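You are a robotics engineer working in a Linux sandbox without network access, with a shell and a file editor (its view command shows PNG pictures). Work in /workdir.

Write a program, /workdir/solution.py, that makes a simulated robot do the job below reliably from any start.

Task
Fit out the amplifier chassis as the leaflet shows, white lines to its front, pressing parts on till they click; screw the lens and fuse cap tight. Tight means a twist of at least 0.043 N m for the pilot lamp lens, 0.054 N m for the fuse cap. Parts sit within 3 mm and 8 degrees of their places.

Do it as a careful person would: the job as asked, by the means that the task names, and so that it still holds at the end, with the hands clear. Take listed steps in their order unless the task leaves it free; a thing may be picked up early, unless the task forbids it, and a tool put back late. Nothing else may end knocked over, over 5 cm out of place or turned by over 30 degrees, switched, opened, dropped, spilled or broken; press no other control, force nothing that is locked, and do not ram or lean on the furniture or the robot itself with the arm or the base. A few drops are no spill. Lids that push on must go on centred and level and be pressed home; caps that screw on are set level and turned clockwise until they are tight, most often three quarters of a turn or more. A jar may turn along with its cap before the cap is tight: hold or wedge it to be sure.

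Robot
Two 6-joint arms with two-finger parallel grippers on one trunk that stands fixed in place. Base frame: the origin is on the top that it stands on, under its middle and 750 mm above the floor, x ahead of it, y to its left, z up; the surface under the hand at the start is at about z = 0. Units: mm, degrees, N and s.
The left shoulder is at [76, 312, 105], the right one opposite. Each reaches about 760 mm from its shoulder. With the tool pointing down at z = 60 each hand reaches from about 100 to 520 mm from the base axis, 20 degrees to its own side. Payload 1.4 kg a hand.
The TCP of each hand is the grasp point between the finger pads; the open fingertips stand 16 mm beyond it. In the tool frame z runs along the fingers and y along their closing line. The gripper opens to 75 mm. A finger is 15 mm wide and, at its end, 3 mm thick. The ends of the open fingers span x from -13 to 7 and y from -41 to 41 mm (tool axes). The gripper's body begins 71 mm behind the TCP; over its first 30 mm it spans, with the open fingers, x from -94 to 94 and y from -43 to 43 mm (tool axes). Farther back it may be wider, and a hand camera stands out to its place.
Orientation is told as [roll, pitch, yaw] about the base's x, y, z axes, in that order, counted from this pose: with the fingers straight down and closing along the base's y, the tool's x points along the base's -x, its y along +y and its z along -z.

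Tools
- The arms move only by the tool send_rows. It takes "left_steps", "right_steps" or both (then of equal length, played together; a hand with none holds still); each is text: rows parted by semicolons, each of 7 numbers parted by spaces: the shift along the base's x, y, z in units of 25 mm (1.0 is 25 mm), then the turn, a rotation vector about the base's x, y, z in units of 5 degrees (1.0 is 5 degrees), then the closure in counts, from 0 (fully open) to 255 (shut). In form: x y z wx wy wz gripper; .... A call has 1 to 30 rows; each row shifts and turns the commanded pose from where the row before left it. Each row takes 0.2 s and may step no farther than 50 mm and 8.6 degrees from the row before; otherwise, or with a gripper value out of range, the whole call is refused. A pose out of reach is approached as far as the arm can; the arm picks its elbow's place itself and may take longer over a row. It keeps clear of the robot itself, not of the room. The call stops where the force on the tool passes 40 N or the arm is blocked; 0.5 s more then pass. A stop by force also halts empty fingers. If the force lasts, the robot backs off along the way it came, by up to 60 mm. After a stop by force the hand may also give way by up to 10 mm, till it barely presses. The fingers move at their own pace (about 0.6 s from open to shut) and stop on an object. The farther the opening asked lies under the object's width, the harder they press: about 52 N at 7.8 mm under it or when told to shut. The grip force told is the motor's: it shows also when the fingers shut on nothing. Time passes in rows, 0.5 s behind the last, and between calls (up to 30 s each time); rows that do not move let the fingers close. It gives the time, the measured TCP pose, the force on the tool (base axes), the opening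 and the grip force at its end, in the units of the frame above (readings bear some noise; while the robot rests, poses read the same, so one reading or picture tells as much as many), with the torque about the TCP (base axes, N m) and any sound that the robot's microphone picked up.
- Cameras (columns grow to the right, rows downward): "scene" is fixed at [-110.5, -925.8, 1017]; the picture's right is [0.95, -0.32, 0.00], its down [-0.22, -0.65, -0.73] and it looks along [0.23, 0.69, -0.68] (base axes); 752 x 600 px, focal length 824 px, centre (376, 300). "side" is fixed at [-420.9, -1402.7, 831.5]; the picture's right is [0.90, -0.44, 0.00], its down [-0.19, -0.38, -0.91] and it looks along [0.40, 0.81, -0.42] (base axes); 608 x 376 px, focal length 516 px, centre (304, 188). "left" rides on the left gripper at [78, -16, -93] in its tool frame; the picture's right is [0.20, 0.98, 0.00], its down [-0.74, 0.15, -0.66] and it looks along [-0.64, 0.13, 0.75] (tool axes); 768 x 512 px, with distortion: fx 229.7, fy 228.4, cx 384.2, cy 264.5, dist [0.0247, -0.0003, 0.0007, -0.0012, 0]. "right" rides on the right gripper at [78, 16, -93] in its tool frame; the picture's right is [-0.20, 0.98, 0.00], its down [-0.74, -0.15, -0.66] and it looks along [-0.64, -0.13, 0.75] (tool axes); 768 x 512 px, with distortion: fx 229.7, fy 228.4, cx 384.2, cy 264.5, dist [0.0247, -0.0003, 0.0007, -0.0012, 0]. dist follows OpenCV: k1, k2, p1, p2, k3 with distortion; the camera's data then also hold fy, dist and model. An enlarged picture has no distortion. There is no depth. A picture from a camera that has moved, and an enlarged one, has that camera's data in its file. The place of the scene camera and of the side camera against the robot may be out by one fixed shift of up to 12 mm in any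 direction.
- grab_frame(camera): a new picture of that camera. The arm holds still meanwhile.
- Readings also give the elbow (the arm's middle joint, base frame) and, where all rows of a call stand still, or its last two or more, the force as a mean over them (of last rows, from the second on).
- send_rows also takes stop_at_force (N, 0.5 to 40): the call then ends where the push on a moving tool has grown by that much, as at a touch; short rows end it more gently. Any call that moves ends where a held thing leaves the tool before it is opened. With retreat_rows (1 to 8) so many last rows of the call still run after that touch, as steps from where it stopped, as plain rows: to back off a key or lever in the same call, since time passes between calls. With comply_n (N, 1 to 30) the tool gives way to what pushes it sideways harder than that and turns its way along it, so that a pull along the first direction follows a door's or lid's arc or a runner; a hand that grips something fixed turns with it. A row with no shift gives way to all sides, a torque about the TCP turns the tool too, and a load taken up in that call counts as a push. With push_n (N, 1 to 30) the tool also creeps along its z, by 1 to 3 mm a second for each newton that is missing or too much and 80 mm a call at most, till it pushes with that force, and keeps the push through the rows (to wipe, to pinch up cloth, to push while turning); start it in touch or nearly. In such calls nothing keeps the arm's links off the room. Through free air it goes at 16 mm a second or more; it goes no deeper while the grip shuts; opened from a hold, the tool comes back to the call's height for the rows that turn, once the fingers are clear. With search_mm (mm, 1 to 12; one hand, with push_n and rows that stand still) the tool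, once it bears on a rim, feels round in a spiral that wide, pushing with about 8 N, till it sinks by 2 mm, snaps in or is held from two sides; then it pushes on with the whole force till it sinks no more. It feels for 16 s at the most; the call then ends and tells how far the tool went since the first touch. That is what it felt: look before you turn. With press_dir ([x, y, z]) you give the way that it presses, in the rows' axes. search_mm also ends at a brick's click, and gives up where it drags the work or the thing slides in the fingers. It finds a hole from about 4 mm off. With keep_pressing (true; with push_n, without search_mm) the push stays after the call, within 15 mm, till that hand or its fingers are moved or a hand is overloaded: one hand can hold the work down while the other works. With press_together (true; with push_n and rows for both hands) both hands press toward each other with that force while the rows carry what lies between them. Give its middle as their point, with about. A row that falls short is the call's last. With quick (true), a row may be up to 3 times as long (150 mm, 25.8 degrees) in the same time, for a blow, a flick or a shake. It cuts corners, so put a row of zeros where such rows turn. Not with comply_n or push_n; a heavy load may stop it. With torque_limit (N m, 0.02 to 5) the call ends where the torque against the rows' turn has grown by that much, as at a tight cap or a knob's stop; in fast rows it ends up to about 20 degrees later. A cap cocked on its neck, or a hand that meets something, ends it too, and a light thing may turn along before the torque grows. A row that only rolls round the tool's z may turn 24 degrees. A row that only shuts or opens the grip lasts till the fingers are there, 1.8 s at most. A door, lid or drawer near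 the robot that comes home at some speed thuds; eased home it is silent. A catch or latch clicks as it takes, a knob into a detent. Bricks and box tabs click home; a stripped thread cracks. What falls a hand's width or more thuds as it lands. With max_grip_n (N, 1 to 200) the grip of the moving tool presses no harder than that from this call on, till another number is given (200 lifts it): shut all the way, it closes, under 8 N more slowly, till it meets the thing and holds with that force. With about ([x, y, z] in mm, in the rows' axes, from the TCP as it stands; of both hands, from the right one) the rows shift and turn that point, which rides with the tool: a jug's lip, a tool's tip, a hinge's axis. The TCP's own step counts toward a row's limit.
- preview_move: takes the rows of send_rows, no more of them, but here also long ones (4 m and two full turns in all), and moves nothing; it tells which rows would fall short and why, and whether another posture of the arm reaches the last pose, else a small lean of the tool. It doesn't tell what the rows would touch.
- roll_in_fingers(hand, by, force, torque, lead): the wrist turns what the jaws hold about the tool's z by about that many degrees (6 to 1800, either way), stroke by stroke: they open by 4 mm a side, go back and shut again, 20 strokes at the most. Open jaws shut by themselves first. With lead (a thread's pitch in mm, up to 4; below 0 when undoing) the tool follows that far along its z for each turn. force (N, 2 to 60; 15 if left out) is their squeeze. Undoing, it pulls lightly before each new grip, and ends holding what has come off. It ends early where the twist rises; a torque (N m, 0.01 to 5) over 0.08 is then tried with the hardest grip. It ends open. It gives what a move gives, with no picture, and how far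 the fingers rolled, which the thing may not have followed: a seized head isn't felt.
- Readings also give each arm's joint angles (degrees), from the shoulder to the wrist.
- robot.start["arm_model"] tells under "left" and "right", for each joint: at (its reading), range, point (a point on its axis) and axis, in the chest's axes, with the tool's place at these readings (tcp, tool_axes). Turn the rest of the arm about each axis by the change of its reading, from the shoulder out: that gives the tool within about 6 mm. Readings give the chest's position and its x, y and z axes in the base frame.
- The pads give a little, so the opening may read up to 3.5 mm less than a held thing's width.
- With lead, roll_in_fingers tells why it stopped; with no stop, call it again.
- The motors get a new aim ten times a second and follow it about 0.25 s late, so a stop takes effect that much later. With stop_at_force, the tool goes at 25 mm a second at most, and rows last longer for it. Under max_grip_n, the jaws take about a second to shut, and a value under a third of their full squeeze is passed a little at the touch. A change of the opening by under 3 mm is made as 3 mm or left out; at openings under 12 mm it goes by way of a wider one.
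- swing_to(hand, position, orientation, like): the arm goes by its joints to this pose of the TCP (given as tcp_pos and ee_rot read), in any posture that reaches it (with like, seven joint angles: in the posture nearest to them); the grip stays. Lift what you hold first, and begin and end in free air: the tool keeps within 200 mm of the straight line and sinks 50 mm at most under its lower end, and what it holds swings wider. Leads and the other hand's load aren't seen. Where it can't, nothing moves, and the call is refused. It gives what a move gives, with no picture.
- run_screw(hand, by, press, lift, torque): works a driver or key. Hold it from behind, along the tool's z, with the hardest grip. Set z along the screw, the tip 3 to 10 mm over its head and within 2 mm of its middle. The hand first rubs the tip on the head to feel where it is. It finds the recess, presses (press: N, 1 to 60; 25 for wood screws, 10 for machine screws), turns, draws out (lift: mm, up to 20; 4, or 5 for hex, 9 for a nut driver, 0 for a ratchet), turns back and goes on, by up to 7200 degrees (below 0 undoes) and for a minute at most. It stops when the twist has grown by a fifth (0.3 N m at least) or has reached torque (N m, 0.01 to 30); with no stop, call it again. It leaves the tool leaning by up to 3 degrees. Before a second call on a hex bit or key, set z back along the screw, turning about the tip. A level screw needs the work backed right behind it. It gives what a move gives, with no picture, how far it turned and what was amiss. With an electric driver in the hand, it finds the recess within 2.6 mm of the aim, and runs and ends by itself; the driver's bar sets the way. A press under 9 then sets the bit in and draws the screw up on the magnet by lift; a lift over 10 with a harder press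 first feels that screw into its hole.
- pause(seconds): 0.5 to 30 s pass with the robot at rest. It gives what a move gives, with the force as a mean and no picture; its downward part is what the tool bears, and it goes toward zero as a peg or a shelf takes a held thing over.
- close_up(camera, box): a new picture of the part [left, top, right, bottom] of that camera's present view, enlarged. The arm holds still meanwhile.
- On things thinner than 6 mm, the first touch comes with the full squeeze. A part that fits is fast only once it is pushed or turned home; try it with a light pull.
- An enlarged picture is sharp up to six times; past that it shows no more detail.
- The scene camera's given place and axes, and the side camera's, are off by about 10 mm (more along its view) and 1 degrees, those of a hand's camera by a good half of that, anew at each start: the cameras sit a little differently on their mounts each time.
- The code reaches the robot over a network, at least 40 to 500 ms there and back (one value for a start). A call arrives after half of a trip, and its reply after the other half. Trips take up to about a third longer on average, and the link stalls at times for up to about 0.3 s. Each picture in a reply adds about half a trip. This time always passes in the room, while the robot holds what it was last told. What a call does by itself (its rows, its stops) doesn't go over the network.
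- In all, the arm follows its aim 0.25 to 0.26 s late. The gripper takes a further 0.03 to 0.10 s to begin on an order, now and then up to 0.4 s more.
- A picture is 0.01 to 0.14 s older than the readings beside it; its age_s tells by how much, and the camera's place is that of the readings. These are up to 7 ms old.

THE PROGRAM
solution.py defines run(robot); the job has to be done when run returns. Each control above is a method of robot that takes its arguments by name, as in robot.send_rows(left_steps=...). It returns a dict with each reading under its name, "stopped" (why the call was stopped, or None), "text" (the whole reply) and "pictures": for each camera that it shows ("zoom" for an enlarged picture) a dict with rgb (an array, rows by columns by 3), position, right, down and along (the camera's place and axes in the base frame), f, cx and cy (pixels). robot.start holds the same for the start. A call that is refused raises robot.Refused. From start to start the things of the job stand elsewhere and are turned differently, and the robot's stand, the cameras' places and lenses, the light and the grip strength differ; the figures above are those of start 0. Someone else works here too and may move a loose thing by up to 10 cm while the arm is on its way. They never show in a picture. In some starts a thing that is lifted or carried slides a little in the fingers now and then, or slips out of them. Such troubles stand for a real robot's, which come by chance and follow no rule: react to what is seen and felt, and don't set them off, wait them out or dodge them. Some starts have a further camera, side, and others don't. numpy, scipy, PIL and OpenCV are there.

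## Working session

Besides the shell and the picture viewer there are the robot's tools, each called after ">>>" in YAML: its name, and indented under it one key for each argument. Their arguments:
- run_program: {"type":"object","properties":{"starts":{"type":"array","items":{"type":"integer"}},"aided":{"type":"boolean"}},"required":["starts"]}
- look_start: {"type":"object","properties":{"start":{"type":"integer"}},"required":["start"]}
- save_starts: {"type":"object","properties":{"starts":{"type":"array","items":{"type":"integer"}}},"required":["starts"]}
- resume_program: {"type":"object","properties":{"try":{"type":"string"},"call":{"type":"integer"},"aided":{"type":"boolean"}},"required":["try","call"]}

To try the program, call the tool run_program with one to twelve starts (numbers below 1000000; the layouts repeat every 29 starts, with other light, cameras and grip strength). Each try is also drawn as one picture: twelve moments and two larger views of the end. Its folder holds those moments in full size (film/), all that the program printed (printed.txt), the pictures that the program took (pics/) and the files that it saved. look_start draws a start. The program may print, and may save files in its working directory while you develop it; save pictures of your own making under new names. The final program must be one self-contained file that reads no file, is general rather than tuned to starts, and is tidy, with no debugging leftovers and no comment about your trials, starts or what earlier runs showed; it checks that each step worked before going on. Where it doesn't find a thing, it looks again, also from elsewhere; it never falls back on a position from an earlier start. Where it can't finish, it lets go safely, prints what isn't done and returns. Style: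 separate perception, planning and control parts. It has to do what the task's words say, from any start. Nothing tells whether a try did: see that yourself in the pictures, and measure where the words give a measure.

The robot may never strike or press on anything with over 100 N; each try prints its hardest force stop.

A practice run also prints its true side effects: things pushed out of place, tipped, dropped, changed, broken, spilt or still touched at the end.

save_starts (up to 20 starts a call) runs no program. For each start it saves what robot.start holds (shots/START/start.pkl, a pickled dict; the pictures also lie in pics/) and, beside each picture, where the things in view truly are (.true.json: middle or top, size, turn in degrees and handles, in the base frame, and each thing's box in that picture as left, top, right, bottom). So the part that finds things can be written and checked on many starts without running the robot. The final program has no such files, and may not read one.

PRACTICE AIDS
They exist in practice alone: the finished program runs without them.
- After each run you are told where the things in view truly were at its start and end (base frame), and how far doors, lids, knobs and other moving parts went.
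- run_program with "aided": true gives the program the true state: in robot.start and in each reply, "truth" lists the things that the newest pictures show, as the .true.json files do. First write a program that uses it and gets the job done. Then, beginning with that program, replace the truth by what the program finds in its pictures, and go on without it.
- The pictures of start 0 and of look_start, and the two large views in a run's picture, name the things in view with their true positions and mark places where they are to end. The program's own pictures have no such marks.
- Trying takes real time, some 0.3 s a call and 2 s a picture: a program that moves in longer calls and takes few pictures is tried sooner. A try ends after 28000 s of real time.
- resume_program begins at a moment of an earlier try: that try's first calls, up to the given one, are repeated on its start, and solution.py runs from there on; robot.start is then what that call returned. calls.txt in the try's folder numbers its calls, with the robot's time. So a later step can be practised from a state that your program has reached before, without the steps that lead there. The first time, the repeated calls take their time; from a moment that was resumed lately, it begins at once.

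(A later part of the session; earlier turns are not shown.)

```bash
cd /workdir; cp bak/solution_v15.py solution.py
for s in 458 487 516 545 574 603; do echo "== $s"; grep -E "NUDGE|close_in|PRINT" runs/040_start$s/log.txt | head -14 | sed -E 's/stroke.*true/true/; s/array//g; s/ +/ /g' | cut -c1-190; done
```

```text
== 458
 157 287 NUDGE way [0.6 4.7 -0.1] tip [173.8 386. 15.6] z [4.5 4.9 -7.4] x [-2.6 8.7 4.2] true (([165., 441., 15.]), -245.0, 93)
 163 297 NUDGED power tub [165.2 442.6 16. ] t92.8 l38? | err [0.2 0.6 1. ] t93 true (([165., 442., 15.]), -246.0, 93)
 186 400 NUDGE way [6.1 2.1 -0.9] tip [143.1 435.6 12. ] z [7. -0.1 -7.1] x [0.5 -10. 0.6] true (([165., 442., 15.]), -246.0, 93)
 192 409 NUDGED power tub [171.7 445.1 15.4] t92.8 l29? | err [0.7 1.1 0.4] t93 true (([171., 444., 15.]), -257.0, 93)
 196 438 NUDGE way [-9.2 0.6 -1.1] tip [175.5 479.6 33.1] z [8. -2.8 -5.4] x [-4.7 -8.5 -2.5] true (([171., 444., 15.]), -257.0, 93)
 198 440 close_in True 2 [-0.6 0.1 -1.4] tcp[161.9 485. 45.5] F[1.1 0.5 0.3] Mz0.00 gap0.0 g42 aim[0.9 -1. -0.8]
 203 450 NUDGED power tub [172. 443.4 16. ] t92.8 l22? | err [ 2. -0.6 1. ] t93 true (([170., 444., 15.]), -257.0, 93)
 221 546 NUDGE way [4.2 -9.1 -0.9] tip [175. 489.9 15.2] z [6. -3. -7.4] x [-7.9 -3.2 -5.2] true (([170., 444., 15.]), -257.0, 93)
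 225 551 close_in True 4 [-1. -1.4 -0.5] tcp[165.9 493.9 28.5] F[1.5 1.8 1.5] Mz0.04 gap0.0 g43 aim[-0.6 0.8 -1.5]
 229 559 NUDGED power tub [173.3 434.9 16. ] t92.8 l15? | err [ 3.3 -1.1 1. ] t93 true (([170., 436., 15.]), -258.0, 93)
 233 589 NUDGE way [-4.7 -5. 0.8] tip [179.7 483.7 19.2] z [7.2 -3.6 -6. ] x [-6.8 -1.9 -7.1] true (([170., 436., 15.]), -258.0, 93)
 235 592 close_in False 2 [-4.5 -2. -3.5] tcp[168.4 489.6 34.8] F[-0.4 0.6 2.4] Mz0.03 gap0.0 g42 aim[-0.3 -0.3 -6. ]
 238 594 NUDGED power tub [173.6 437.4 16.6] t92.8 l13? | err [3.6 1.4 1.6] t93 true (([170., 436., 15.]), -258.0, 93)
 242 628 NUDGE way [6.9 9.1 0.1] tip [169.3 383.4 14.9] z [4.4 4.3 -7.8] x [-2.1 9. 3.8] true (([170., 436., 15.]), -258.0, 93)
== 487
 52 128 NUDGE way [3.1 -6.9 -0.1] tip [160.2 489.6 13.9] z [5.9 -3. -7.5] x [-7.9 -0.2 -6.1] true (([165., 441., 15.]), -245.0, 93)
 56 133 close_in True 4 [-1.6 -0.9 -2. ] tcp[150.7 494.2 28.7] F[-2.9 -1.5 2.4] Mz0.09 gap0.0 g41 aim[0. 0.2 -2.7]
 60 141 NUDGED power tub [166.2 441.2 15.8] t92.8 l26? | err [1.2 1.2 0.8] t93 true (([165., 440., 15.]), -245.0, 93)
 64 179 NUDGE way [-0.4 10.2 -0.3] tip [174.2 391.7 7.9] z [3.9 5.1 -7.6] x [-2.4 8.6 4.5] true (([165., 440., 15.]), -245.0, 93)
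 70 189 NUDGED power tub [163.5 448.3 15.5] t92.8 l22? | err [-0.5 0.3 0.5] t93 true (([164., 448., 15.]), -247.0, 93)
 113 275 PRINT Stopped: FREED.
 114 280 PRINT LEFT ['first power socket'] cpu 127 mem 324 real 542
== 516
 51 118 NUDGE way [-1.4 8.6 0.8] tip [174.4 390.6 7. ] z [3.9 5. -7.7] x [-2.2 8.7 4.5] true (([165., 441., 15.]), -245.0, 93)
 57 129 NUDGED power tub [164.4 448.7 15.6] t92.8 l37? | err [0.4 0.7 0.6] t93 true (([164., 448., 15.]), -244.0, 93)
1460 1983 PRINT power tube: the fingers did not close on the power tube
2155 2894 PRINT Stopped: FREED.
2156 2897 PRINT LEFT ['first power socket'] cpu 764 mem 336 real 4544
== 545
 49 124 PRINT power tube: the left arm finds no clear path
 63 239 NUDGE way [-0.1 -3.2 -0.2] tip [170.1 485.5 18. ] z [6. -3.3 -7.3] x [-7.7 -0. -6.4] true (([165., 441., 15.]), -245.0, 93)
 70 251 NUDGED power tub [168.7 434.7 15.9] t92.8 l20? | err [ 3.7 -0.3 0.9] t93 true (([165., 435., 15.]), -245.0, 93)
 74 287 NUDGE way [-0.2 9.2 0.2] tip [172.7 382.6 13.5] z [4.1 4.6 -7.8] x [-3.5 8.8 3.4] true (([165., 435., 15.]), -245.0, 93)
 78 291 close_in True 4 [0.5 1. 1. ] tcp[167.2 376.2 25.9] F[0. 0.3 0.4] Mz-0.01 gap0.0 g43 aim[-1.1 -1.1 0.1]
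 82 300 NUDGED power tub [164.7 444.8 15.4] t92.8 l17? | err [ 0.7 -0.2 0.4] t93 true (([164., 445., 15.]), -249.0, 93)
 342 779 PRINT power tube: no way is found to take a power tube
1826 2920 PRINT power tube: the fingers did not close on the power tube
2106 3315 PRINT power tube: the fingers did not close on the power tube
2702 4158 PRINT Stopped: the power tube could not be fitted.
2703 4161 PRINT LEFT ['first power socket'] cpu 1079 mem 337 real 6184
== 574
 51 131 NUDGE way [2.6 -6.3 -0.3] tip [160.1 490.3 18. ] z [5.6 -2.4 -8. ] x [-8.1 0.5 -5.8] true (([165., 441., 15.]), -245.0, 93)
 58 143 NUDGED power tub [167.6 436.3 15.5] t92.8 l32? | err [1.6 0.3 0.5] t93 true (([166., 436., 15.]), -246.0, 93)
 62 180 NUDGE way [3.2 3.5 1.1] tip [166.9 390.3 11.4] z [4.7 4.7 -7.4] x [-1.8 8.8 4.5] true (([166., 436., 15.]), -246.0, 93)
 69 193 NUDGED power tub [163.4 448.6 15.7] t92.8 l26? | err [-2.6 1.6 0.7] t93 true (([166., 447., 15.]), -246.0, 93)
3547 5898 PRINT Stopped: FREED.
3548 5902 PRINT LEFT ['first power socket'] cpu 1213 mem 335 real 8047
== 603
 51 128 NUDGE way [2.2 -6.7 0.2] tip [160.8 490.4 12.2] z [5.6 -2.6 -7.9] x [-7.9 -4.5 -4.2] true (([165., 441., 15.]), -245.0, 93)
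 59 141 NUDGED power tub [166.5 439.7 15.8] t92.8 l32? | err [0.5 0.7 0.8] t93 true (([166., 439., 15.]), -246.0, 93)
2393 4009 PRINT power tube: no way is found to take a power tube
5358 8620 PRINT Stopped: no power tube is to be seen.
5359 8625 PRINT LEFT ['first power socket'] cpu 1588 mem 326 real 11115
```

```bash
cd /workdir; ls; wc -l src/*.py
```

```text
b.sh
bak
dev
exp
l.sh
pics
runs
shots
solution.py
src
start0
v
   227 src/a1_geometry.py
   153 src/a2_bench.py
   145 src/a3_parts.py
    68 src/b_view.py
   387 src/c_register.py
   201 src/d_scan.py
   324 src/e_find.py
   191 src/f_paths.py
   436 src/g_moves.py
   234 src/h_arm.py
   250 src/i_cell.py
   428 src/j_job.py
  3044 total
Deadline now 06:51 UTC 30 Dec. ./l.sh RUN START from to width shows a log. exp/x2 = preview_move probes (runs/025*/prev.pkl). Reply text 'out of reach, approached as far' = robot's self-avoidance
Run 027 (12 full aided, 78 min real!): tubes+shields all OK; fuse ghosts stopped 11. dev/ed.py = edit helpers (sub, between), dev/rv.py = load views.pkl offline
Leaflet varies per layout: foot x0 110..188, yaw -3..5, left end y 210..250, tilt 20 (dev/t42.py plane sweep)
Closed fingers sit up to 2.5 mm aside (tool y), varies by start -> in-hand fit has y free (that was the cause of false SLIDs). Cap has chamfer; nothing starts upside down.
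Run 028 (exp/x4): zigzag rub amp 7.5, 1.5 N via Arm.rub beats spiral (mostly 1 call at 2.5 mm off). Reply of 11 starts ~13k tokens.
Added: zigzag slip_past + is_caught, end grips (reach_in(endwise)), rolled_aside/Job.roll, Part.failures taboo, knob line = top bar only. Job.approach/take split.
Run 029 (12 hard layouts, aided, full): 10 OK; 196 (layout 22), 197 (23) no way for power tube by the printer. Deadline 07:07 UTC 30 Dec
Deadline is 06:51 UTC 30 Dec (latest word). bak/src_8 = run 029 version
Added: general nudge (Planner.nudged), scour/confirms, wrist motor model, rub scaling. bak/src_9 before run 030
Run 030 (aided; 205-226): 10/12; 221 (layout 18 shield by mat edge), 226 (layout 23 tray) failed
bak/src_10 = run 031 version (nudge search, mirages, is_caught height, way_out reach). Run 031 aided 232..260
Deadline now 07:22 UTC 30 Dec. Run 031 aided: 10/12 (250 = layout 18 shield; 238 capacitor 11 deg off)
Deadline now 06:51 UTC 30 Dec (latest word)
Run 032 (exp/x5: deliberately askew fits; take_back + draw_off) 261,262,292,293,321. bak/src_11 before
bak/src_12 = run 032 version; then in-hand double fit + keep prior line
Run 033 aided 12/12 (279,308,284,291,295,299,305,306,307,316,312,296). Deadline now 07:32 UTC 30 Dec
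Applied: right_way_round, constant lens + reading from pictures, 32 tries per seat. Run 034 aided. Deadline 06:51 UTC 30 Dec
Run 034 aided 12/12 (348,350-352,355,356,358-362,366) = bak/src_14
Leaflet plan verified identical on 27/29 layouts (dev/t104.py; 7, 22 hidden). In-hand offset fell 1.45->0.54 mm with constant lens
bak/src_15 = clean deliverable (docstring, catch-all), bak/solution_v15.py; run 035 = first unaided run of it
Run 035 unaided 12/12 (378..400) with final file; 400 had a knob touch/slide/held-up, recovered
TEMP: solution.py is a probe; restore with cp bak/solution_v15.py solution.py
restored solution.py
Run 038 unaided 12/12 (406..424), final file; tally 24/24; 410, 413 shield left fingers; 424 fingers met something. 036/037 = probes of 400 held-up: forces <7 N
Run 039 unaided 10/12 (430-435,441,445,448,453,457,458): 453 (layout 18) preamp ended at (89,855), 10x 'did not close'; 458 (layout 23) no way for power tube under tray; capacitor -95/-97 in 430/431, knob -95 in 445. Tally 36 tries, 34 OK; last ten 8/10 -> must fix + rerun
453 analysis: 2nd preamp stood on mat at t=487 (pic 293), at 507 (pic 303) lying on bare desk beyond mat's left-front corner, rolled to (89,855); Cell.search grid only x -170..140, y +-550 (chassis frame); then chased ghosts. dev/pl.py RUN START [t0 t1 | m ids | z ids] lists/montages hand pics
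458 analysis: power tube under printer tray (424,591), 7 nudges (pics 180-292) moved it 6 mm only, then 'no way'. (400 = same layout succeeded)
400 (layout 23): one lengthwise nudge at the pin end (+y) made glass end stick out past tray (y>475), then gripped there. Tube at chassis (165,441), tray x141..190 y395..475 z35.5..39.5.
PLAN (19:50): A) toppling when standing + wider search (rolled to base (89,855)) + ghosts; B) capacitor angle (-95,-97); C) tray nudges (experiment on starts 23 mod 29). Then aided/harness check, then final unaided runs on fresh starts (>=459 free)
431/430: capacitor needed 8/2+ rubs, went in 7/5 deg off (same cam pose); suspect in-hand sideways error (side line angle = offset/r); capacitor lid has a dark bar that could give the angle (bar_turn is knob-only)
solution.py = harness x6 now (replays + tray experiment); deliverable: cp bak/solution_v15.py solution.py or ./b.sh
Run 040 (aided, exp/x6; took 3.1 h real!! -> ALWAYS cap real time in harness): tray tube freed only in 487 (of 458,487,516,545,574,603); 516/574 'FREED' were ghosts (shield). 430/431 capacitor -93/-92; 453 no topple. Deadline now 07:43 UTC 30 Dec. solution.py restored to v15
```

```bash
cd /workdir; cat src/i_cell.py
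```

```text
# ======================================================================================
# Control: both arms on the bench. Moves them clear of everything and looks for the parts.
# ======================================================================================

TIP_WINDOW = (256, 165, 512, 336)

# For each arm: where it looks to learn its errors (target, lean of the view, heading of the hand),
# where it then looks for parts, the area that this covers and the parts that are laid out there.
SIGHTS = {"left": [((0, 120, 59), (0, 0), None), ((-20, 280, 20), (0, 0), 70), ((0, 60, 59), (0, 0.3), -100),
                   ((-30, 180, 59), (0.2, 0), -80)],
          "right": [((-20, -170, 59), (0, 0), None), ((-30, -150, 59), (0, -0.2), 130), ((-30, -190, 40), (0, 0), -20)]}
UNDER_TRAY = ((160, 435), (-1.3, -0.25))
LOOKS = {"left": [((-40, 290), (0, 0)), ((-40, 410), (0, 0)), ((0, 510), (0, -0.2)), ((60, 430), (0, 0)),
                  ((130, 460), (-0.2, -0.1)), ((130, 300), (-0.2, 0)), ((50, 290), (0, 0)), ((0, 360), (-0.5, 0)), UNDER_TRAY],
         "right": [((-105, -130), (-0.15, 0)), ((-80, -220), (0, 0)), ((-60, -310), (0, 0)), ((-60, -430), (0, 0)),
                   ((50, -450), (0, 0)), ((50, -370), (0, 0)), ((50, -270), (0, 0))]}
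AREAS = {"left": [(-125, 190, 205, 550)], "right": [(-135, 125, -520, -205), (-135, -90, -205, -60)]}
LAID_OUT = {"left": [POWER, RECTIFIER, CAPACITOR, PREAMP], "right": [SHIELD, LENS, CAP, BLACK_KNOB, RED_KNOB]}
LEANS = ((0, 0), (-0.6, 0), (0, 0.5), (0, -0.5))


class Cell:
    """The two arms with what is known of the bench."""

    def __init__(self, robot):
        self.arms = [Arm(robot, "left"), Arm(robot, "right")]
        self.edges, self.ground = bench_edges(), Ground()
        self.parts, self.mirages, self.leaflet = [], [], None
        self.unseen = {"left": [block(AREAS["left"][0], 88.0)], "right": [block(AREAS["right"][0], 65.0)]}
        self.last_seen = {kind: vec(*np.reshape(AREAS[side][0], (2, 2)).mean(1), 0) for side in AREAS for kind in LAID_OUT[side]}
        self.last_seen[FUSE], self.fuse = FUSE_STAND, Part(FUSE, pose(p=FUSE_STAND * (1, 1, 0) + MAT_TOP * EZ))

    def other(self, arm):
        return self.arms[1 - self.arms.index(arm)]

    def things(self, arm, without=None):
        """What stands on the bench round an arm."""
        solids = floors() + fixtures() + furniture() + [leaflet_solid(self.leaflet)] + arm.stand_solids()
        return solids + [solid for part in self.parts if part is not without for solid in part.solids()]

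    def clearance(self, arm, gap=0.0):
        room = Room(self.things(arm, arm.part) + self.unseen[arm.name] + self.other(arm).solids())
        return Clearance(arm.model, room, max(gap, arm.gap), arm.load)

    def get_clear(self, arm):
        """Draws the hand straight away from whatever is close to it."""
        arm.aim = arm.read
        arm.glide(way_clear(self.clearance(arm), arm.q), stride=6.0)

    def travel(self, arm, goal, gap=None):
        """Takes an arm to a posture by a clear path, with its fingers going to a gap on the way."""
        clearance = self.clearance(arm, gap or 0.0)
        for margin in (16.0, 10.0, 6.0):
            if clearance.of_arm(arm.q) < 2 or margin < 16:
                self.get_clear(arm)
            path = plan_path(clearance, arm.q, goal, margin)
            if path:
                arm.closure = arm.closure if gap is None else closure_for(gap)
                return arm.follow(path)
        raise Setback(f"the {arm.name} arm finds no clear path")

    def rest(self, arm):
        if np.abs(arm.q - arm.rest_posture).max() > 6:
            self.travel(arm, arm.rest_posture)

    def aim(self, arm, target, distance, lean=(0, 0), heading_wanted=None):
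        """Brings the camera over a target, leaning toward the arm's foot as far as it has to; False if it cannot."""
        clearance, blocked = self.clearance(arm, OPEN), 0
        home = unit((arm.foot - target) * (1, 1, 0))
        for farther in (1.0, 1.12, 1.3):
            for inward in (0.0, 0.15, 0.3, -0.15, 0.5, 0.75, -0.3, 1.0, 1.4):
                eye = target + farther * distance * unit(vec(*lean, 1) + inward * home)
                posture = viewpoint(clearance, arm.q, eye, target, heading_wanted=heading_wanted)
                if posture is not None and blocked < 2:
                    try:
                        self.travel(arm, posture, OPEN)
                        return True
                    except Setback:
                        blocked += 1
        return False

    def overview(self, arm):
        """A whole picture, placed by the bench's edges where it shows enough of them."""
        view = arm.picture()
        view.placed = locate_camera(arm.model, view.shot, view, self.edges, Room(self.things(arm)))
        return view

    def enlarged(self, arm, whole, target, zoom):
        half = vec(whole.width, whole.height) / (2 * zoom)
        middle = np.clip(whole.project(target), half, (whole.width, whole.height) - half)
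        return arm.picture([*(middle - half), *(middle + half)])

    def scan_of(self, arm, whole, view, target, without=None):
        """Makes an enlarged picture ready, placed like the whole one that was taken with it."""
        view.T = whole.T @ inv(whole.shot.lens) @ view.shot.lens
        view.tool = view.T @ inv(arm.model.lens(view.shot))
        balls = hand_balls(round(view.gap), arm.kinematics.sign_of_side)
        view.hand = np.column_stack([apply(view.tool, balls[:, :3]), balls[:, 3]])
        return Scan(view, Room(self.things(arm, without)), norm(view.eye - target))

    def look_at(self, arm, part):
        """A close picture of a part from where the arm is."""
        whole = self.overview(arm)
        if part is arm.part:
            part.T = arm.tool @ arm.held
        return self.scan_of(arm, whole, self.enlarged(arm, whole, part.middle, 2.5), part.middle, part)

    def look_again(self, arm, part):
        """Brings a resting part's pose up to date from where the arm is; False if it is not there."""
        return find_again(part, self.look_at(arm, part), self.ground, [other for other in self.parts if other is not part])

    def look_in_hand(self, arm):
        """Brings the held part's pose up to date; gives whether it has slid."""
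        scan = self.look_at(arm, arm.part)
        arm.part.T = scan.view.tool @ arm.held
        slid = find_in_hand(arm.part, scan.view.tool, scan)
        arm.held = inv(scan.view.tool) @ arm.part.T
        return slid

    def look_for_line(self, arm, part):
        """Looks at a standing part from one side after another till its white line shows; gives whether it has."""
        for turn in (0, 90, 180, 270, 45, 135, 225, 315):
            side = level(heading(part.T[:3, 0]) + turn)
            if not part.line_seen and self.aim(arm, part.middle, 190, 0.7 * side[:2]):
                self.look_again(arm, part)
        return part.line_seen

    def unfold(self):
        """Draws both hands in and up from where they start, before anything is known of the bench."""
        for arm in self.arms:
            arm.follow([arm.q, vec(arm.q[0], *arm.rest_posture[1:5], arm.q[5])])

    def find_bench(self, arm):
        side = arm.kinematics.sign_of_side
        for swing, shoulder, roll in ((-8, -20, 0), (-28, -15, -25), (-50, -3, -50), (10, -18, 10), (-35, -12, 20), (-58, 3, -30)):
            if side > 0 or swing < -40:
                arm.follow([arm.q, vec(side * swing, shoulder, 82 - shoulder, 83, 0, side * roll)])
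                if self.overview(arm).placed:
                    return
        raise Setback("the chassis was not found")

    def survey(self, arm):
        """Lets an arm learn its errors, and finds the parts at its end of the bench."""
        self.find_bench(arm)
        tips, wholes, pictures, calibrated = [], [], [], False
        sights = [(vec(*target), 215, lean, facing) for target, lean, facing in SIGHTS[arm.name]]
        looks = [(vec(*target, 15), 238, lean, None) for target, lean in LOOKS[arm.name]]
        for number, (target, *how) in enumerate(sights + looks):
            if not self.aim(arm, target, *how):
                continue
            whole = self.overview(arm)
            wholes += [whole] * whole.placed
            if self.leaflet is None and len(wholes) >= 3:
                self.leaflet = locate_leaflet(wholes)
            if number >= len(sights):
                pictures.append((whole, self.enlarged(arm, whole, target, 2.0), target))
            if not calibrated:
                tips = tips[-5:] + [arm.picture(TIP_WINDOW)]
                calibrated = len(tips) == 6 and locate_fingertips(arm.model, tips, arm.gap)
        if not calibrated:
            raise Setback(f"the {arm.name} camera does not show its fingertips")
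        for whole, _, _ in pictures:
            place_again(arm.model, whole, self.edges, Room(self.things(arm)))
        scans = [self.scan_of(arm, *picture) for picture in pictures]
        self.parts += find_parts({kind: kind.count for kind in LAID_OUT[arm.name]}, AREAS[arm.name], scans, self.ground)
        self.notice_fuse(scans)
        self.unseen[arm.name] = []
        self.rest(arm)

    def notice_fuse(self, scans):
        """The fuse is too thin to be told at once from other things, but its stand is where it is to be expected."""
        if self.missing()[FUSE] and is_in_stand(self.fuse) and find_in_place(self.fuse, scans):
            self.parts.append(self.fuse)

    def complete_survey(self, arm):
        """Looks from other sides for the parts that are still missing at an arm's end of the bench."""
        for kind in LAID_OUT[arm.name]:
            while self.missing()[kind] and self.search(kind, self.last_seen[kind], 190, LEANS[1:2]):
                pass
        if self.missing()[FUSE] and arm.name == "left":
            self.search(FUSE, FUSE_STAND, 0, LEANS[1:])

    def missing(self):
        return {kind: kind.count - sum(part.kind is kind for part in self.parts) for kind in KINDS}

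    def search(self, kind, near, within=np.inf, leans=((0, 0),)):
        """Looks for a missing part in ever wider circles round a place; gives whether it was found."""
        missing = self.missing()[kind]
        for usual in leans:
            looks = [(spot, usual) for spot in [near[:2], *itertools.product((-170, -60, 40, 140), range(-550, 551, 110))]] + [UNDER_TRAY]
            for spot, lean in sorted(looks, key=lambda look: norm(near[:2] - look[0])):
                if norm(near[:2] - spot) <= within:
                    self.scour(vec(*spot, 0), lean)
                if self.missing()[kind] < missing:
                    return True
        return False

    def find_missing(self, kind):
        """Searches the whole bench for a part. Mirages get a new chance only if it is nowhere else."""
        if self.mirages and self.search(kind, self.last_seen[kind]):
            return True
        self.mirages = []
        return self.search(kind, self.last_seen[kind], leans=LEANS)

    def forget_mirages(self):
        """Sets aside what has more than once not been there; the sooner if it has never shown clearly."""
        for part in [part for part in self.parts if part.doubts >= (3 if part.likeness < CERTAIN else 4)]:
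            self.parts.remove(part)
            self.mirages.append(part)

    def scour(self, spot, lean):
        """Looks round a spot for all the parts that are missing."""
        arm = min(self.arms, key=lambda arm: norm(arm.foot - spot))
        target = spot + (self.ground.under(spot) + 10) * EZ
        self.rest(self.other(arm))
        if not self.aim(arm, target, 235, lean):
            return
        whole = self.overview(arm)
        scan = self.scan_of(arm, whole, self.enlarged(arm, whole, target, 2.0), target)
        for balls in [part.balls() for part in self.parts + self.mirages] + [fixture_balls()]:
            scan.cover(balls)
        self.notice_fuse([scan])
        x0, x1, y0, y1 = square(spot, 100)
        found = find_parts(self.missing(), [(x0, min(x1, 205), y0, y1)], [scan], self.ground, self.parts)
        self.parts += found
        for part in found:
            if part.likeness < CERTAIN and not self.confirms(arm, part):
                self.parts.remove(part)

    def confirms(self, arm, part):
        """Whether a part that has been seen from where the camera is shows from another side too."""
        seen_from, looks = unit(apply(arm.tool, CAMERA_AT) - part.middle), 0
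        for lean in LEANS + (UNDER_TRAY[1],):
            if looks < 2 and angle_between(vec(*lean, 1), seen_from) > 14 and self.aim(arm, part.middle, 185, lean):
                if self.look_again(arm, part):
                    return True
                looks += 1
        return looks == 0

    def look_round_for(self, part):
        """Forgets a part that is not where it was thought to be, and looks for it near there."""
        self.parts.remove(part)
        self.last_seen[part.kind], known = part.middle, list(self.parts)
        self.search(part.kind, part.middle, 170)
        for found in [other for other in self.parts if other.kind is part.kind and other not in known][:1]:
            found.history, found.failures, found.nudges = part.history, part.failures, part.nudges
            found.vouched = norm(found.middle - part.middle) < 4
            found.doubts = part.doubts + (not found.vouched)
```

```bash
cd /workdir; cat src/j_job.py
```

```text
# ======================================================================================
# Control: taking, putting down and fitting the parts
# ======================================================================================

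HOVER = 7.0
TIGHT = 0.1  # N m; well over what the lens and the cap need
SCREW_GRIP, END_GRIP, FULL_GRIP = {LENS: 18, CAP: 32}, 20, 200  # N
# How a part is rubbed over a rim, try after try: the strokes' heading, half their length, half their spread, the force.
RUBS = ((0, 7.5, 2.8, 1.5), (90, 7.5, 3.6, 1.5), (45, 9, 4.2, 0.7), (135, 9, 4.2, 2.5), (0, 9, 5.5, 1.0))


def is_askew(part):
    """Whether a part's white line has been seen to point too far from the front."""
    return part.line_seen and abs(wrap(heading(part.T[:3, 0]) - 180)) > 7.5


def zigzag(angle, stroke, spread):
    return [stroke * (abs((i + 2) % 8 - 4) / 2 - 1) * level(angle) + spread * (i / 13 - 1) * level(angle + 90) for i in range(27)]


class Job:
    def __init__(self, robot):
        self.cell, self.seats = Cell(robot), seats_in_order()
        self.whim, self.stumped = 0.0, 0

    # -- choosing

    def planner(self, part, seat, spare=12.0):
        cell = self.cell
        rooms = {arm: Room(cell.things(arm, part) + cell.other(arm).solids(cell.other(arm).rest_posture)) for arm in cell.arms}
        return Planner(rooms, cell.ground, part, seat, self.whim, spare)

    def loose(self, kind):
        return [part for part in self.cell.parts if part.kind is kind and not part.fitted]

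    def choose(self, seat):
        """The next move toward filling a seat."""
        self.cell.forget_mirages()
        if not self.loose(seat.kind) and not self.cell.find_missing(seat.kind):
            raise GiveUp(f"no {seat.kind.name} is to be seen")

        def planners(spare=12.0):
            return [self.planner(part, seat, spare) for part in self.loose(seat.kind)]

        def reaching(spare):
            return [planner.reach_in(endwise) for endwise in (False, True) for planner in planners(spare)]

        move = (next_move(planners()) or next_move(planners(), [Planner.nudged_free]) or next_move(reaching(12.0))
                or next_move(reaching(7.0)) or next_move(planners(), [Planner.nudged_anyhow]))
        if move is None:
            self.stumped += 1
            for part in self.loose(seat.kind):
                self.cell.look_round_for(part)
            raise (Setback if self.stumped < 6 else GiveUp)(f"no way is found to take a {seat.kind.name}")
        return move

    def allows(self, move, tool):
        """Whether the hand that makes a move can be at a pose."""
        arm, cell = move.arm, self.cell
        clearance, q = Clearance(arm.model, Room(cell.things(arm, move.part)), move.opening), arm.model.joints(tool)
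        return arm.kinematics.margin(q) > 2.5 and clearance.of_arm(q) > -1.5

    # -- taking

    def grip(self, move, harder=1.0):
        arm, kind = move.arm, move.part.kind
        endwise = move.gap == kind.length
        arm.grip(move.part, harder * (END_GRIP if endwise else SCREW_GRIP.get(kind, FULL_GRIP)))
        if not (0.85 if endwise else 0.55) * move.gap < arm.gap < max(move.gap, 2 * kind.radius) + 3:
            move.part.doubts += 2 * (arm.gap < 2)
            arm.release(move.opening)
            raise Setback(f"the fingers did not close on the {kind.name}")

    def approach(self, move):
        """Brings the hand before the part and has a close look; gives the tool's pose on the part,
        or None if the move has to be planned anew."""
        arm, part, cell = move.arm, move.part, self.cell
        back = pose(p=-way_back(part.kind, move.grip) * EZ)
        before = Part(part.kind, part.T)
        cell.rest(cell.other(arm))
        cell.travel(arm, arm.posture(part.T @ move.grip @ back), move.opening)
        vouched, part.vouched = part.vouched, False
        if not cell.look_again(arm, part) and not vouched:
            cell.look_round_for(part)
            return None
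        if move.seated and part.kind.line and not part.line_seen:
            part.line_hidden = not cell.look_for_line(arm, part)
            return None
        tool = shifted(turned(before.T, rotvec(align(before.axis, part.axis)), before.middle), part.middle - before.middle) @ move.grip
        if (norm(part.middle - before.middle) > 8 or angle_between(part.axis, before.axis) > 12
                or not self.allows(move, tool) or not self.allows(move, move.tool_at_end(inv(tool) @ part.T))):
            return None
        arm.aim = arm.read
        arm.glide(tool @ back)
        return tool

    def nudge(self, move, tool):
        """Moves a lying part with the closed fingertips."""
        arm, part, before = move.arm, move.part, move.part.T
        part.nudges.append((part.middle, unit(move.place[:3, 3] - before[:3, 3])))
        first, *others = [shifted(tool, shift) for shift in move.stroke]
        if arm.close_in(first):
            arm.glide(*others, stride=2.0)
        part.T = move.place
        self.cell.get_clear(arm)
        if not self.cell.look_again(arm, part):
            part.T = before
            if not self.cell.look_again(arm, part):
                self.cell.look_round_for(part)
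        if part.blocked_ways:
            part.failures.append((arm.name, tool))

    def take(self, move, tool):
        """Grips and lifts the part."""
        arm, part = move.arm, move.part
        try:
            if not arm.close_in(tool):
                raise Setback(f"the fingers met something on their way to the {part.kind.name}")
            self.grip(move)
        except Setback:
            part.failures.append((arm.name, tool))
            raise
        part.line_seen, part.line_hidden = part.line_seen and part.tilt < 30, False
        part.history.append(part.T)
        part.likeness, part.doubts = 1.0, 0
        arm.glide(*way_out(self.cell.clearance(arm), arm.tool, part), stride=6.0)

    # -- putting down

    def bring(self, move, height):
        """Carries the part to this height over its place and looks at it; gives the tool's pose for the place."""
        arm = move.arm
        self.cell.travel(arm, arm.posture(shifted(move.tool_at_end(arm.held), height * EZ)))
        self.cell.look_in_hand(arm)
        tool = move.tool_at_end(arm.held)
        if not self.allows(move, tool):
            raise Setback(f"the {move.part.kind.name} has slid in the fingers")
        arm.aim = arm.read
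        return tool

    def let_go(self, move, gently=False):
        arm = move.arm
        back = way_back(move.part.kind, inv(arm.held))
        arm.release(move.opening, gently)
        away = arm.aimed @ pose(p=-back * EZ)
        if arm.reaches(away):
            arm.glide(away)
        else:
            self.cell.get_clear(arm)

    def touch_down(self, arm, tool, deepest):
        """Aims at a pose and then ever deeper till the held part bears on something, and leaves it resting there."""
        arm.glide(tool, stride=4.0)
        for depth in range(4, deepest + 1, 4):
            before = arm.tool[2, 3]
            arm.glide(shifted(tool, -depth * EZ), stride=4.0)
            if arm.tool[2, 3] > before - 2:
                break
        arm.glide(shifted(tool, (arm.tool[2, 3] - tool[2, 3] - 0.3) * EZ))

    def park(self, move):
        self.touch_down(move.arm, self.bring(move, 14.0), 20)
        self.let_go(move, gently=True)

    def put_down(self, arm, seat):
        """Puts a held part down wherever its present hold allows."""
        self.cell.get_clear(arm)
        self.cell.look_in_hand(arm)
        planner = self.planner(arm.part, seat).take_only_by([(arm, inv(arm.held), 0.0)])
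        move = next_move([planner], (Planner.upright, Planner.laid_down))
        if move is None:
            raise Setback(f"no place is found for the {arm.part.kind.name}")
        self.park(move)

    # -- fitting

    def is_caught(self, arm, tool_at):
        """Whether something round the held part keeps it from going to and fro, and it has not climbed out of that."""
        height = arm.part.T[2, 3]
        middle, way, ends = tool_at(height + 1.2), level(heading(arm.tool[:3, 0])), []
        for side in (7, -7):
            arm.glide(shifted(middle, side * way), stride=5.0)
            ends.append(arm.part.T[:3, 3] @ way)
        arm.glide(middle, shifted(middle, -5 * EZ), stride=5.0)
        return ends[0] - ends[1] < 6.5 and arm.part.T[2, 3] < height + 2

    def slip_past(self, arm, tool_at, seat, rim, wary):
        """Lowers the held part onto a rim and rubs it to and fro there till it sinks; gives whether it has.

        If wary, its height alone is not trusted to tell that it has sunk at once."""
        part = arm.part
        arm.glide(tool_at(rim - 7), stride=3.5)
        touch, facing = part.T[2, 3], heading(arm.tool[:3, 0])
        sunk = (touch < rim - 4.8 and not wary) or (touch < rim - 1.8 and self.is_caught(arm, tool_at))
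        for angle, stroke, spread, force in RUBS:
            if not sunk:
                arm.rub([shifted(tool_at(touch), shift) for shift in zigzag(facing + angle, stroke, spread) + [0 * EX]], force)
                sunk = part.T[2, 3] < touch - 2.7 or (part.T[2, 3] < rim - 1.8 and self.is_caught(arm, tool_at))
        return (sunk or self.is_caught(arm, tool_at)) and norm((part.T[:3, 3] - seat.place)[:2]) < part.kind.radius + 2

    def press_home(self, arm, tool_at, seat):
        """Presses ever harder till the part clicks; gives whether it has."""
        for force in (12, 20, 28, 35, 41, 47):
            if arm.clicked or not arm.press(arm.posture(tool_at(arm.part.T[2, 3])), force):
                break
        arm.glide(tool_at(max(arm.part.T[2, 3], seat.home)))
        return arm.clicked

    def sweep(self, move, tool, seat):
        """How far the open hand can turn about a seat's axis from a pose, backward and forward."""
        arm = move.arm
        hand = Clearance(arm.model, Room(self.cell.things(arm, move.part)), move.opening - 4)

        def free(angle):
            T = turned(tool, angle * EZ, seat.place)
            return arm.kinematics.margin(arm.model.joints(T)) > 5 and hand.of_hand(T) > min(hand.of_hand(tool) - 0.5, 2.0)

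        first, last = (next((angle for angle in range(0, 240 * way, 4 * way) if not free(angle + 4 * way)), 240 * way) for way in (1, -1))
        if first - last < 36:
            raise Setback(f"there is no room to turn the {move.part.kind.name}")
        return first, last

    def screw(self, move, tool_at, seat):
        """Turns the part clockwise, stroke by stroke, till it is tight; gives whether it is."""
        arm, part = move.arm, move.part
        start = arm.part.T[2, 3]
        first, last = self.sweep(move, tool_at(seat.home + 1), seat)
        angle, done = 0.0, 0.0

        def height(done):
            return max(start - seat.lead * done / 360, seat.home)

        def at(angle, done, over=0.0):
            return turned(tool_at(height(done) + over), angle * EZ, seat.place)

        while done < 2400:
            stops = 0
            while angle > last + 8 and stops < 2:
                push = -4.0 if done < 300 else -2.0
                stopped = arm.twist([at(a, done + angle - a, push) for a in np.arange(angle - 6, last - 1, -6)], TIGHT)
                turn = (angle - heading((arm.tool @ inv(tool_at(0)))[:3, 0]) + 30) % 360 - 30
                angle, done = angle - turn, done + turn
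                if not stopped:
                    break
                stops = stops + 1 if turn < 20 else 1
            arm.glide(at(angle, done))
            if stops == 2:
                return done > 300
            arm.release(move.opening - 4)
            arm.glide(*[at(a, done, 3.0) for a in np.linspace(angle, first, math.ceil((first - angle) / 8.2) + 1)], at(first, done))
            arm.settle(at(first, done), 1.0, 2)
            part.T, angle = seat.pose(height(done)), first
            self.grip(move, 1 if done < 1400 else 1.5)
        return False

    def lower(self, arm, tool_at, seat):
        self.touch_down(arm, tool_at(seat.home), 4)
        return arm.part.T[2, 3] < seat.home + 4

    def make_fast(self, move, tool_at, seat):
        if seat.lead:
            return self.screw(move, tool_at, seat)
        return (self.press_home if seat.pressed else self.lower)(move.arm, tool_at, seat)

    def is_stuck(self, arm, tool_at):
        """Pulls lightly at the held part; gives whether it stays where it is."""
        height = arm.part.T[2, 3]
        for pull, give in ((8, 3.0), (13, 4.5)):
            arm.glide(tool_at(height + pull), stride=3.0)
            if arm.part.T[2, 3] > height + give:
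                return False
        arm.glide(tool_at(height))
        return True

    def grip_anew(self, move, tool_at):
        """Lets a part that is wedged on its seat right itself, and grips it again."""
        arm, part = move.arm, move.part
        arm.release(arm.gap + 6)
        arm.settle(tool_at(part.T[2, 3]))
        self.grip(move)

    def fit(self, move, seat):
        """Brings the held part to its seat and makes it fast there."""
        arm, part = move.arm, move.part
        if seat.lead:
            back = self.sweep(move, move.tool_at_end(arm.held), seat)[0]
            move.place = turned(move.place, (back - 4) * EZ, seat.place)
        for wary in (seat.lead > 0, True):
            tool = self.bring(move, seat.clear + HOVER - seat.home)
            if part.kind.line and not part.line_seen:
                raise Setback(f"the {part.kind.name}'s white line is not to be seen")

            def tool_at(height):
                return shifted(tool, (height - seat.home) * EZ)

            arm.glide(tool_at(seat.clear + 3))
            arm.settle(tool_at(seat.clear + 3))
            arm.clicked = False
            fast = all(self.slip_past(arm, tool_at, seat, rim, wary) for rim in seat.rims) and self.make_fast(move, tool_at, seat)
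            if not fast and part.T[2, 3] < seat.rims[0] - 1.5 and self.is_stuck(arm, tool_at):
                self.grip_anew(move, tool_at)
                fast = self.make_fast(move, tool_at, seat) or (part.T[2, 3] < seat.home + 2.5 and self.is_stuck(arm, tool_at))
            if fast:
                self.let_go(move)
                part.T, part.fitted = pose(rot(EZ * heading(part.T[:3, 0])), seat.pose(seat.home)[:3, 3]), True
                self.check(arm, part)
                if not (is_askew(part) and self.take_back(move, tool)):
                    return
            self.draw_off(arm, tool_at, seat)
        part.line_seen = False
        raise Setback(f"the {part.kind.name} does not go onto the {seat.name}")

    def take_back(self, move, tool):
        """Grips a part again that has just been let go on its seat; gives whether it has."""
        arm, part = move.arm, move.part
        try:
            self.cell.travel(arm, arm.posture(tool @ pose(p=-way_back(part.kind, move.grip) * EZ)), move.opening)
            if arm.close_in(tool):
                self.grip(move)
        except Setback as setback:
            print(f"{part.kind.name}: {setback}")
        part.fitted = arm.part is None
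        return not part.fitted

    def draw_off(self, arm, tool_at, seat):
        """Lifts the held part off a seat that it does not sit rightly on, pulling ever harder if it has to."""
        for pull in range(0, 49, 12):
            went = arm.pull(tool_at(seat.clear + HOVER + pull))
            if arm.part.T[2, 3] > seat.clear - 2:
                return
            if not went:
                break
        arm.glide(tool_at(arm.part.T[2, 3]))
        arm.release(arm.gap + 12)
        raise GiveUp(f"the {seat.kind.name} is stuck on the {seat.name}, but does not sit rightly")

    def check(self, arm, part):
        """Sees that a part has stayed on its seat, and how it is turned; it counts as loose again if it is found elsewhere."""
        cell, there, part.line_seen = self.cell, False, False
        for lean in (None, *LEANS[1:]):
            if lean is None or cell.aim(arm, part.middle, 190, lean):
                there |= find_in_place(part, [cell.look_at(arm, part)])
                if there and (not part.kind.line or part.line_seen and not is_askew(part)):
                    return
        if not there:
            known, part.line_seen = list(cell.parts), False
            cell.look_round_for(part)
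            if not any(other.kind is part.kind and norm(other.middle - part.middle) > 12 for other in cell.parts if other not in known):
                cell.parts = known

    # -- the whole job

    def recover(self, seat):
        """Gets both hands empty and into free air after a setback."""
        for arm in self.cell.arms:
            part = arm.part
            if part and arm.gap < 0.5 * arm.held_gap:
                arm.part = None
                self.cell.look_round_for(part)
            elif part:
                self.put_down(arm, seat)
            else:
                self.cell.get_clear(arm)

    def fill(self, seat):
        self.whim, self.stumped, troubled = 0.0, 0, False
        for _ in range(32):
            try:
                if troubled:
                    self.recover(seat)
                troubled = False
                move = self.choose(seat)
                tool = self.approach(move)
                if tool is None:
                    self.whim += 0.2
                elif move.stroke is not None:
                    self.nudge(move, tool)
                else:
                    self.take(move, tool)
                    self.fit(move, seat) if move.seated else self.park(move)
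                if move.part.fitted and is_askew(move.part):
                    raise GiveUp(f"the white line of the {seat.kind.name} on the {seat.name} is not to the front")
                if move.part.fitted and move.part in self.cell.parts:
                    return
            except Setback as setback:
                print(f"{seat.kind.name}: {setback}")
                self.whim, troubled = self.whim + 0.7, True
        raise GiveUp(f"the {seat.kind.name} could not be fitted")

    def run(self):
        self.cell.unfold()
        for arm in self.cell.arms:
            self.cell.survey(arm)
        for arm in self.cell.arms:
            self.cell.complete_survey(arm)
        while self.seats:
            self.fill(self.seats[0])
            self.seats.pop(0)

    def drop_off(self, arm):
        """Lowers the held part straight down onto whatever is there, and lets go."""
        self.touch_down(arm, arm.tool, 200)
        arm.release(arm.gap + 12)
        arm.glide(shifted(arm.aimed, 30 * EZ))

    def finish(self):
        """Lets go safely of what is still held, and takes the hands away."""
        for arm in self.cell.arms:
            steps = [lambda: arm.part and self.put_down(arm, self.seats[0]), lambda: arm.part and self.drop_off(arm),
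                     lambda: self.cell.rest(arm)]
            for step in steps:
                try:
                    step()
                except Setback as setback:
                    print(f"While clearing away: {setback}.")


def run(robot):
    cv2.setNumThreads(1)
    job = Job(robot)
    try:
        job.run()
    except Exception as reason:  # whatever has stopped the job, the hands have to let go safely
        print(f"Stopped: {reason}.")
    job.finish()
    print("Not done: " + "; ".join(f"{seat.kind.name} on the {seat.name}" for seat in job.seats) if job.seats else "All parts are fitted.")
```

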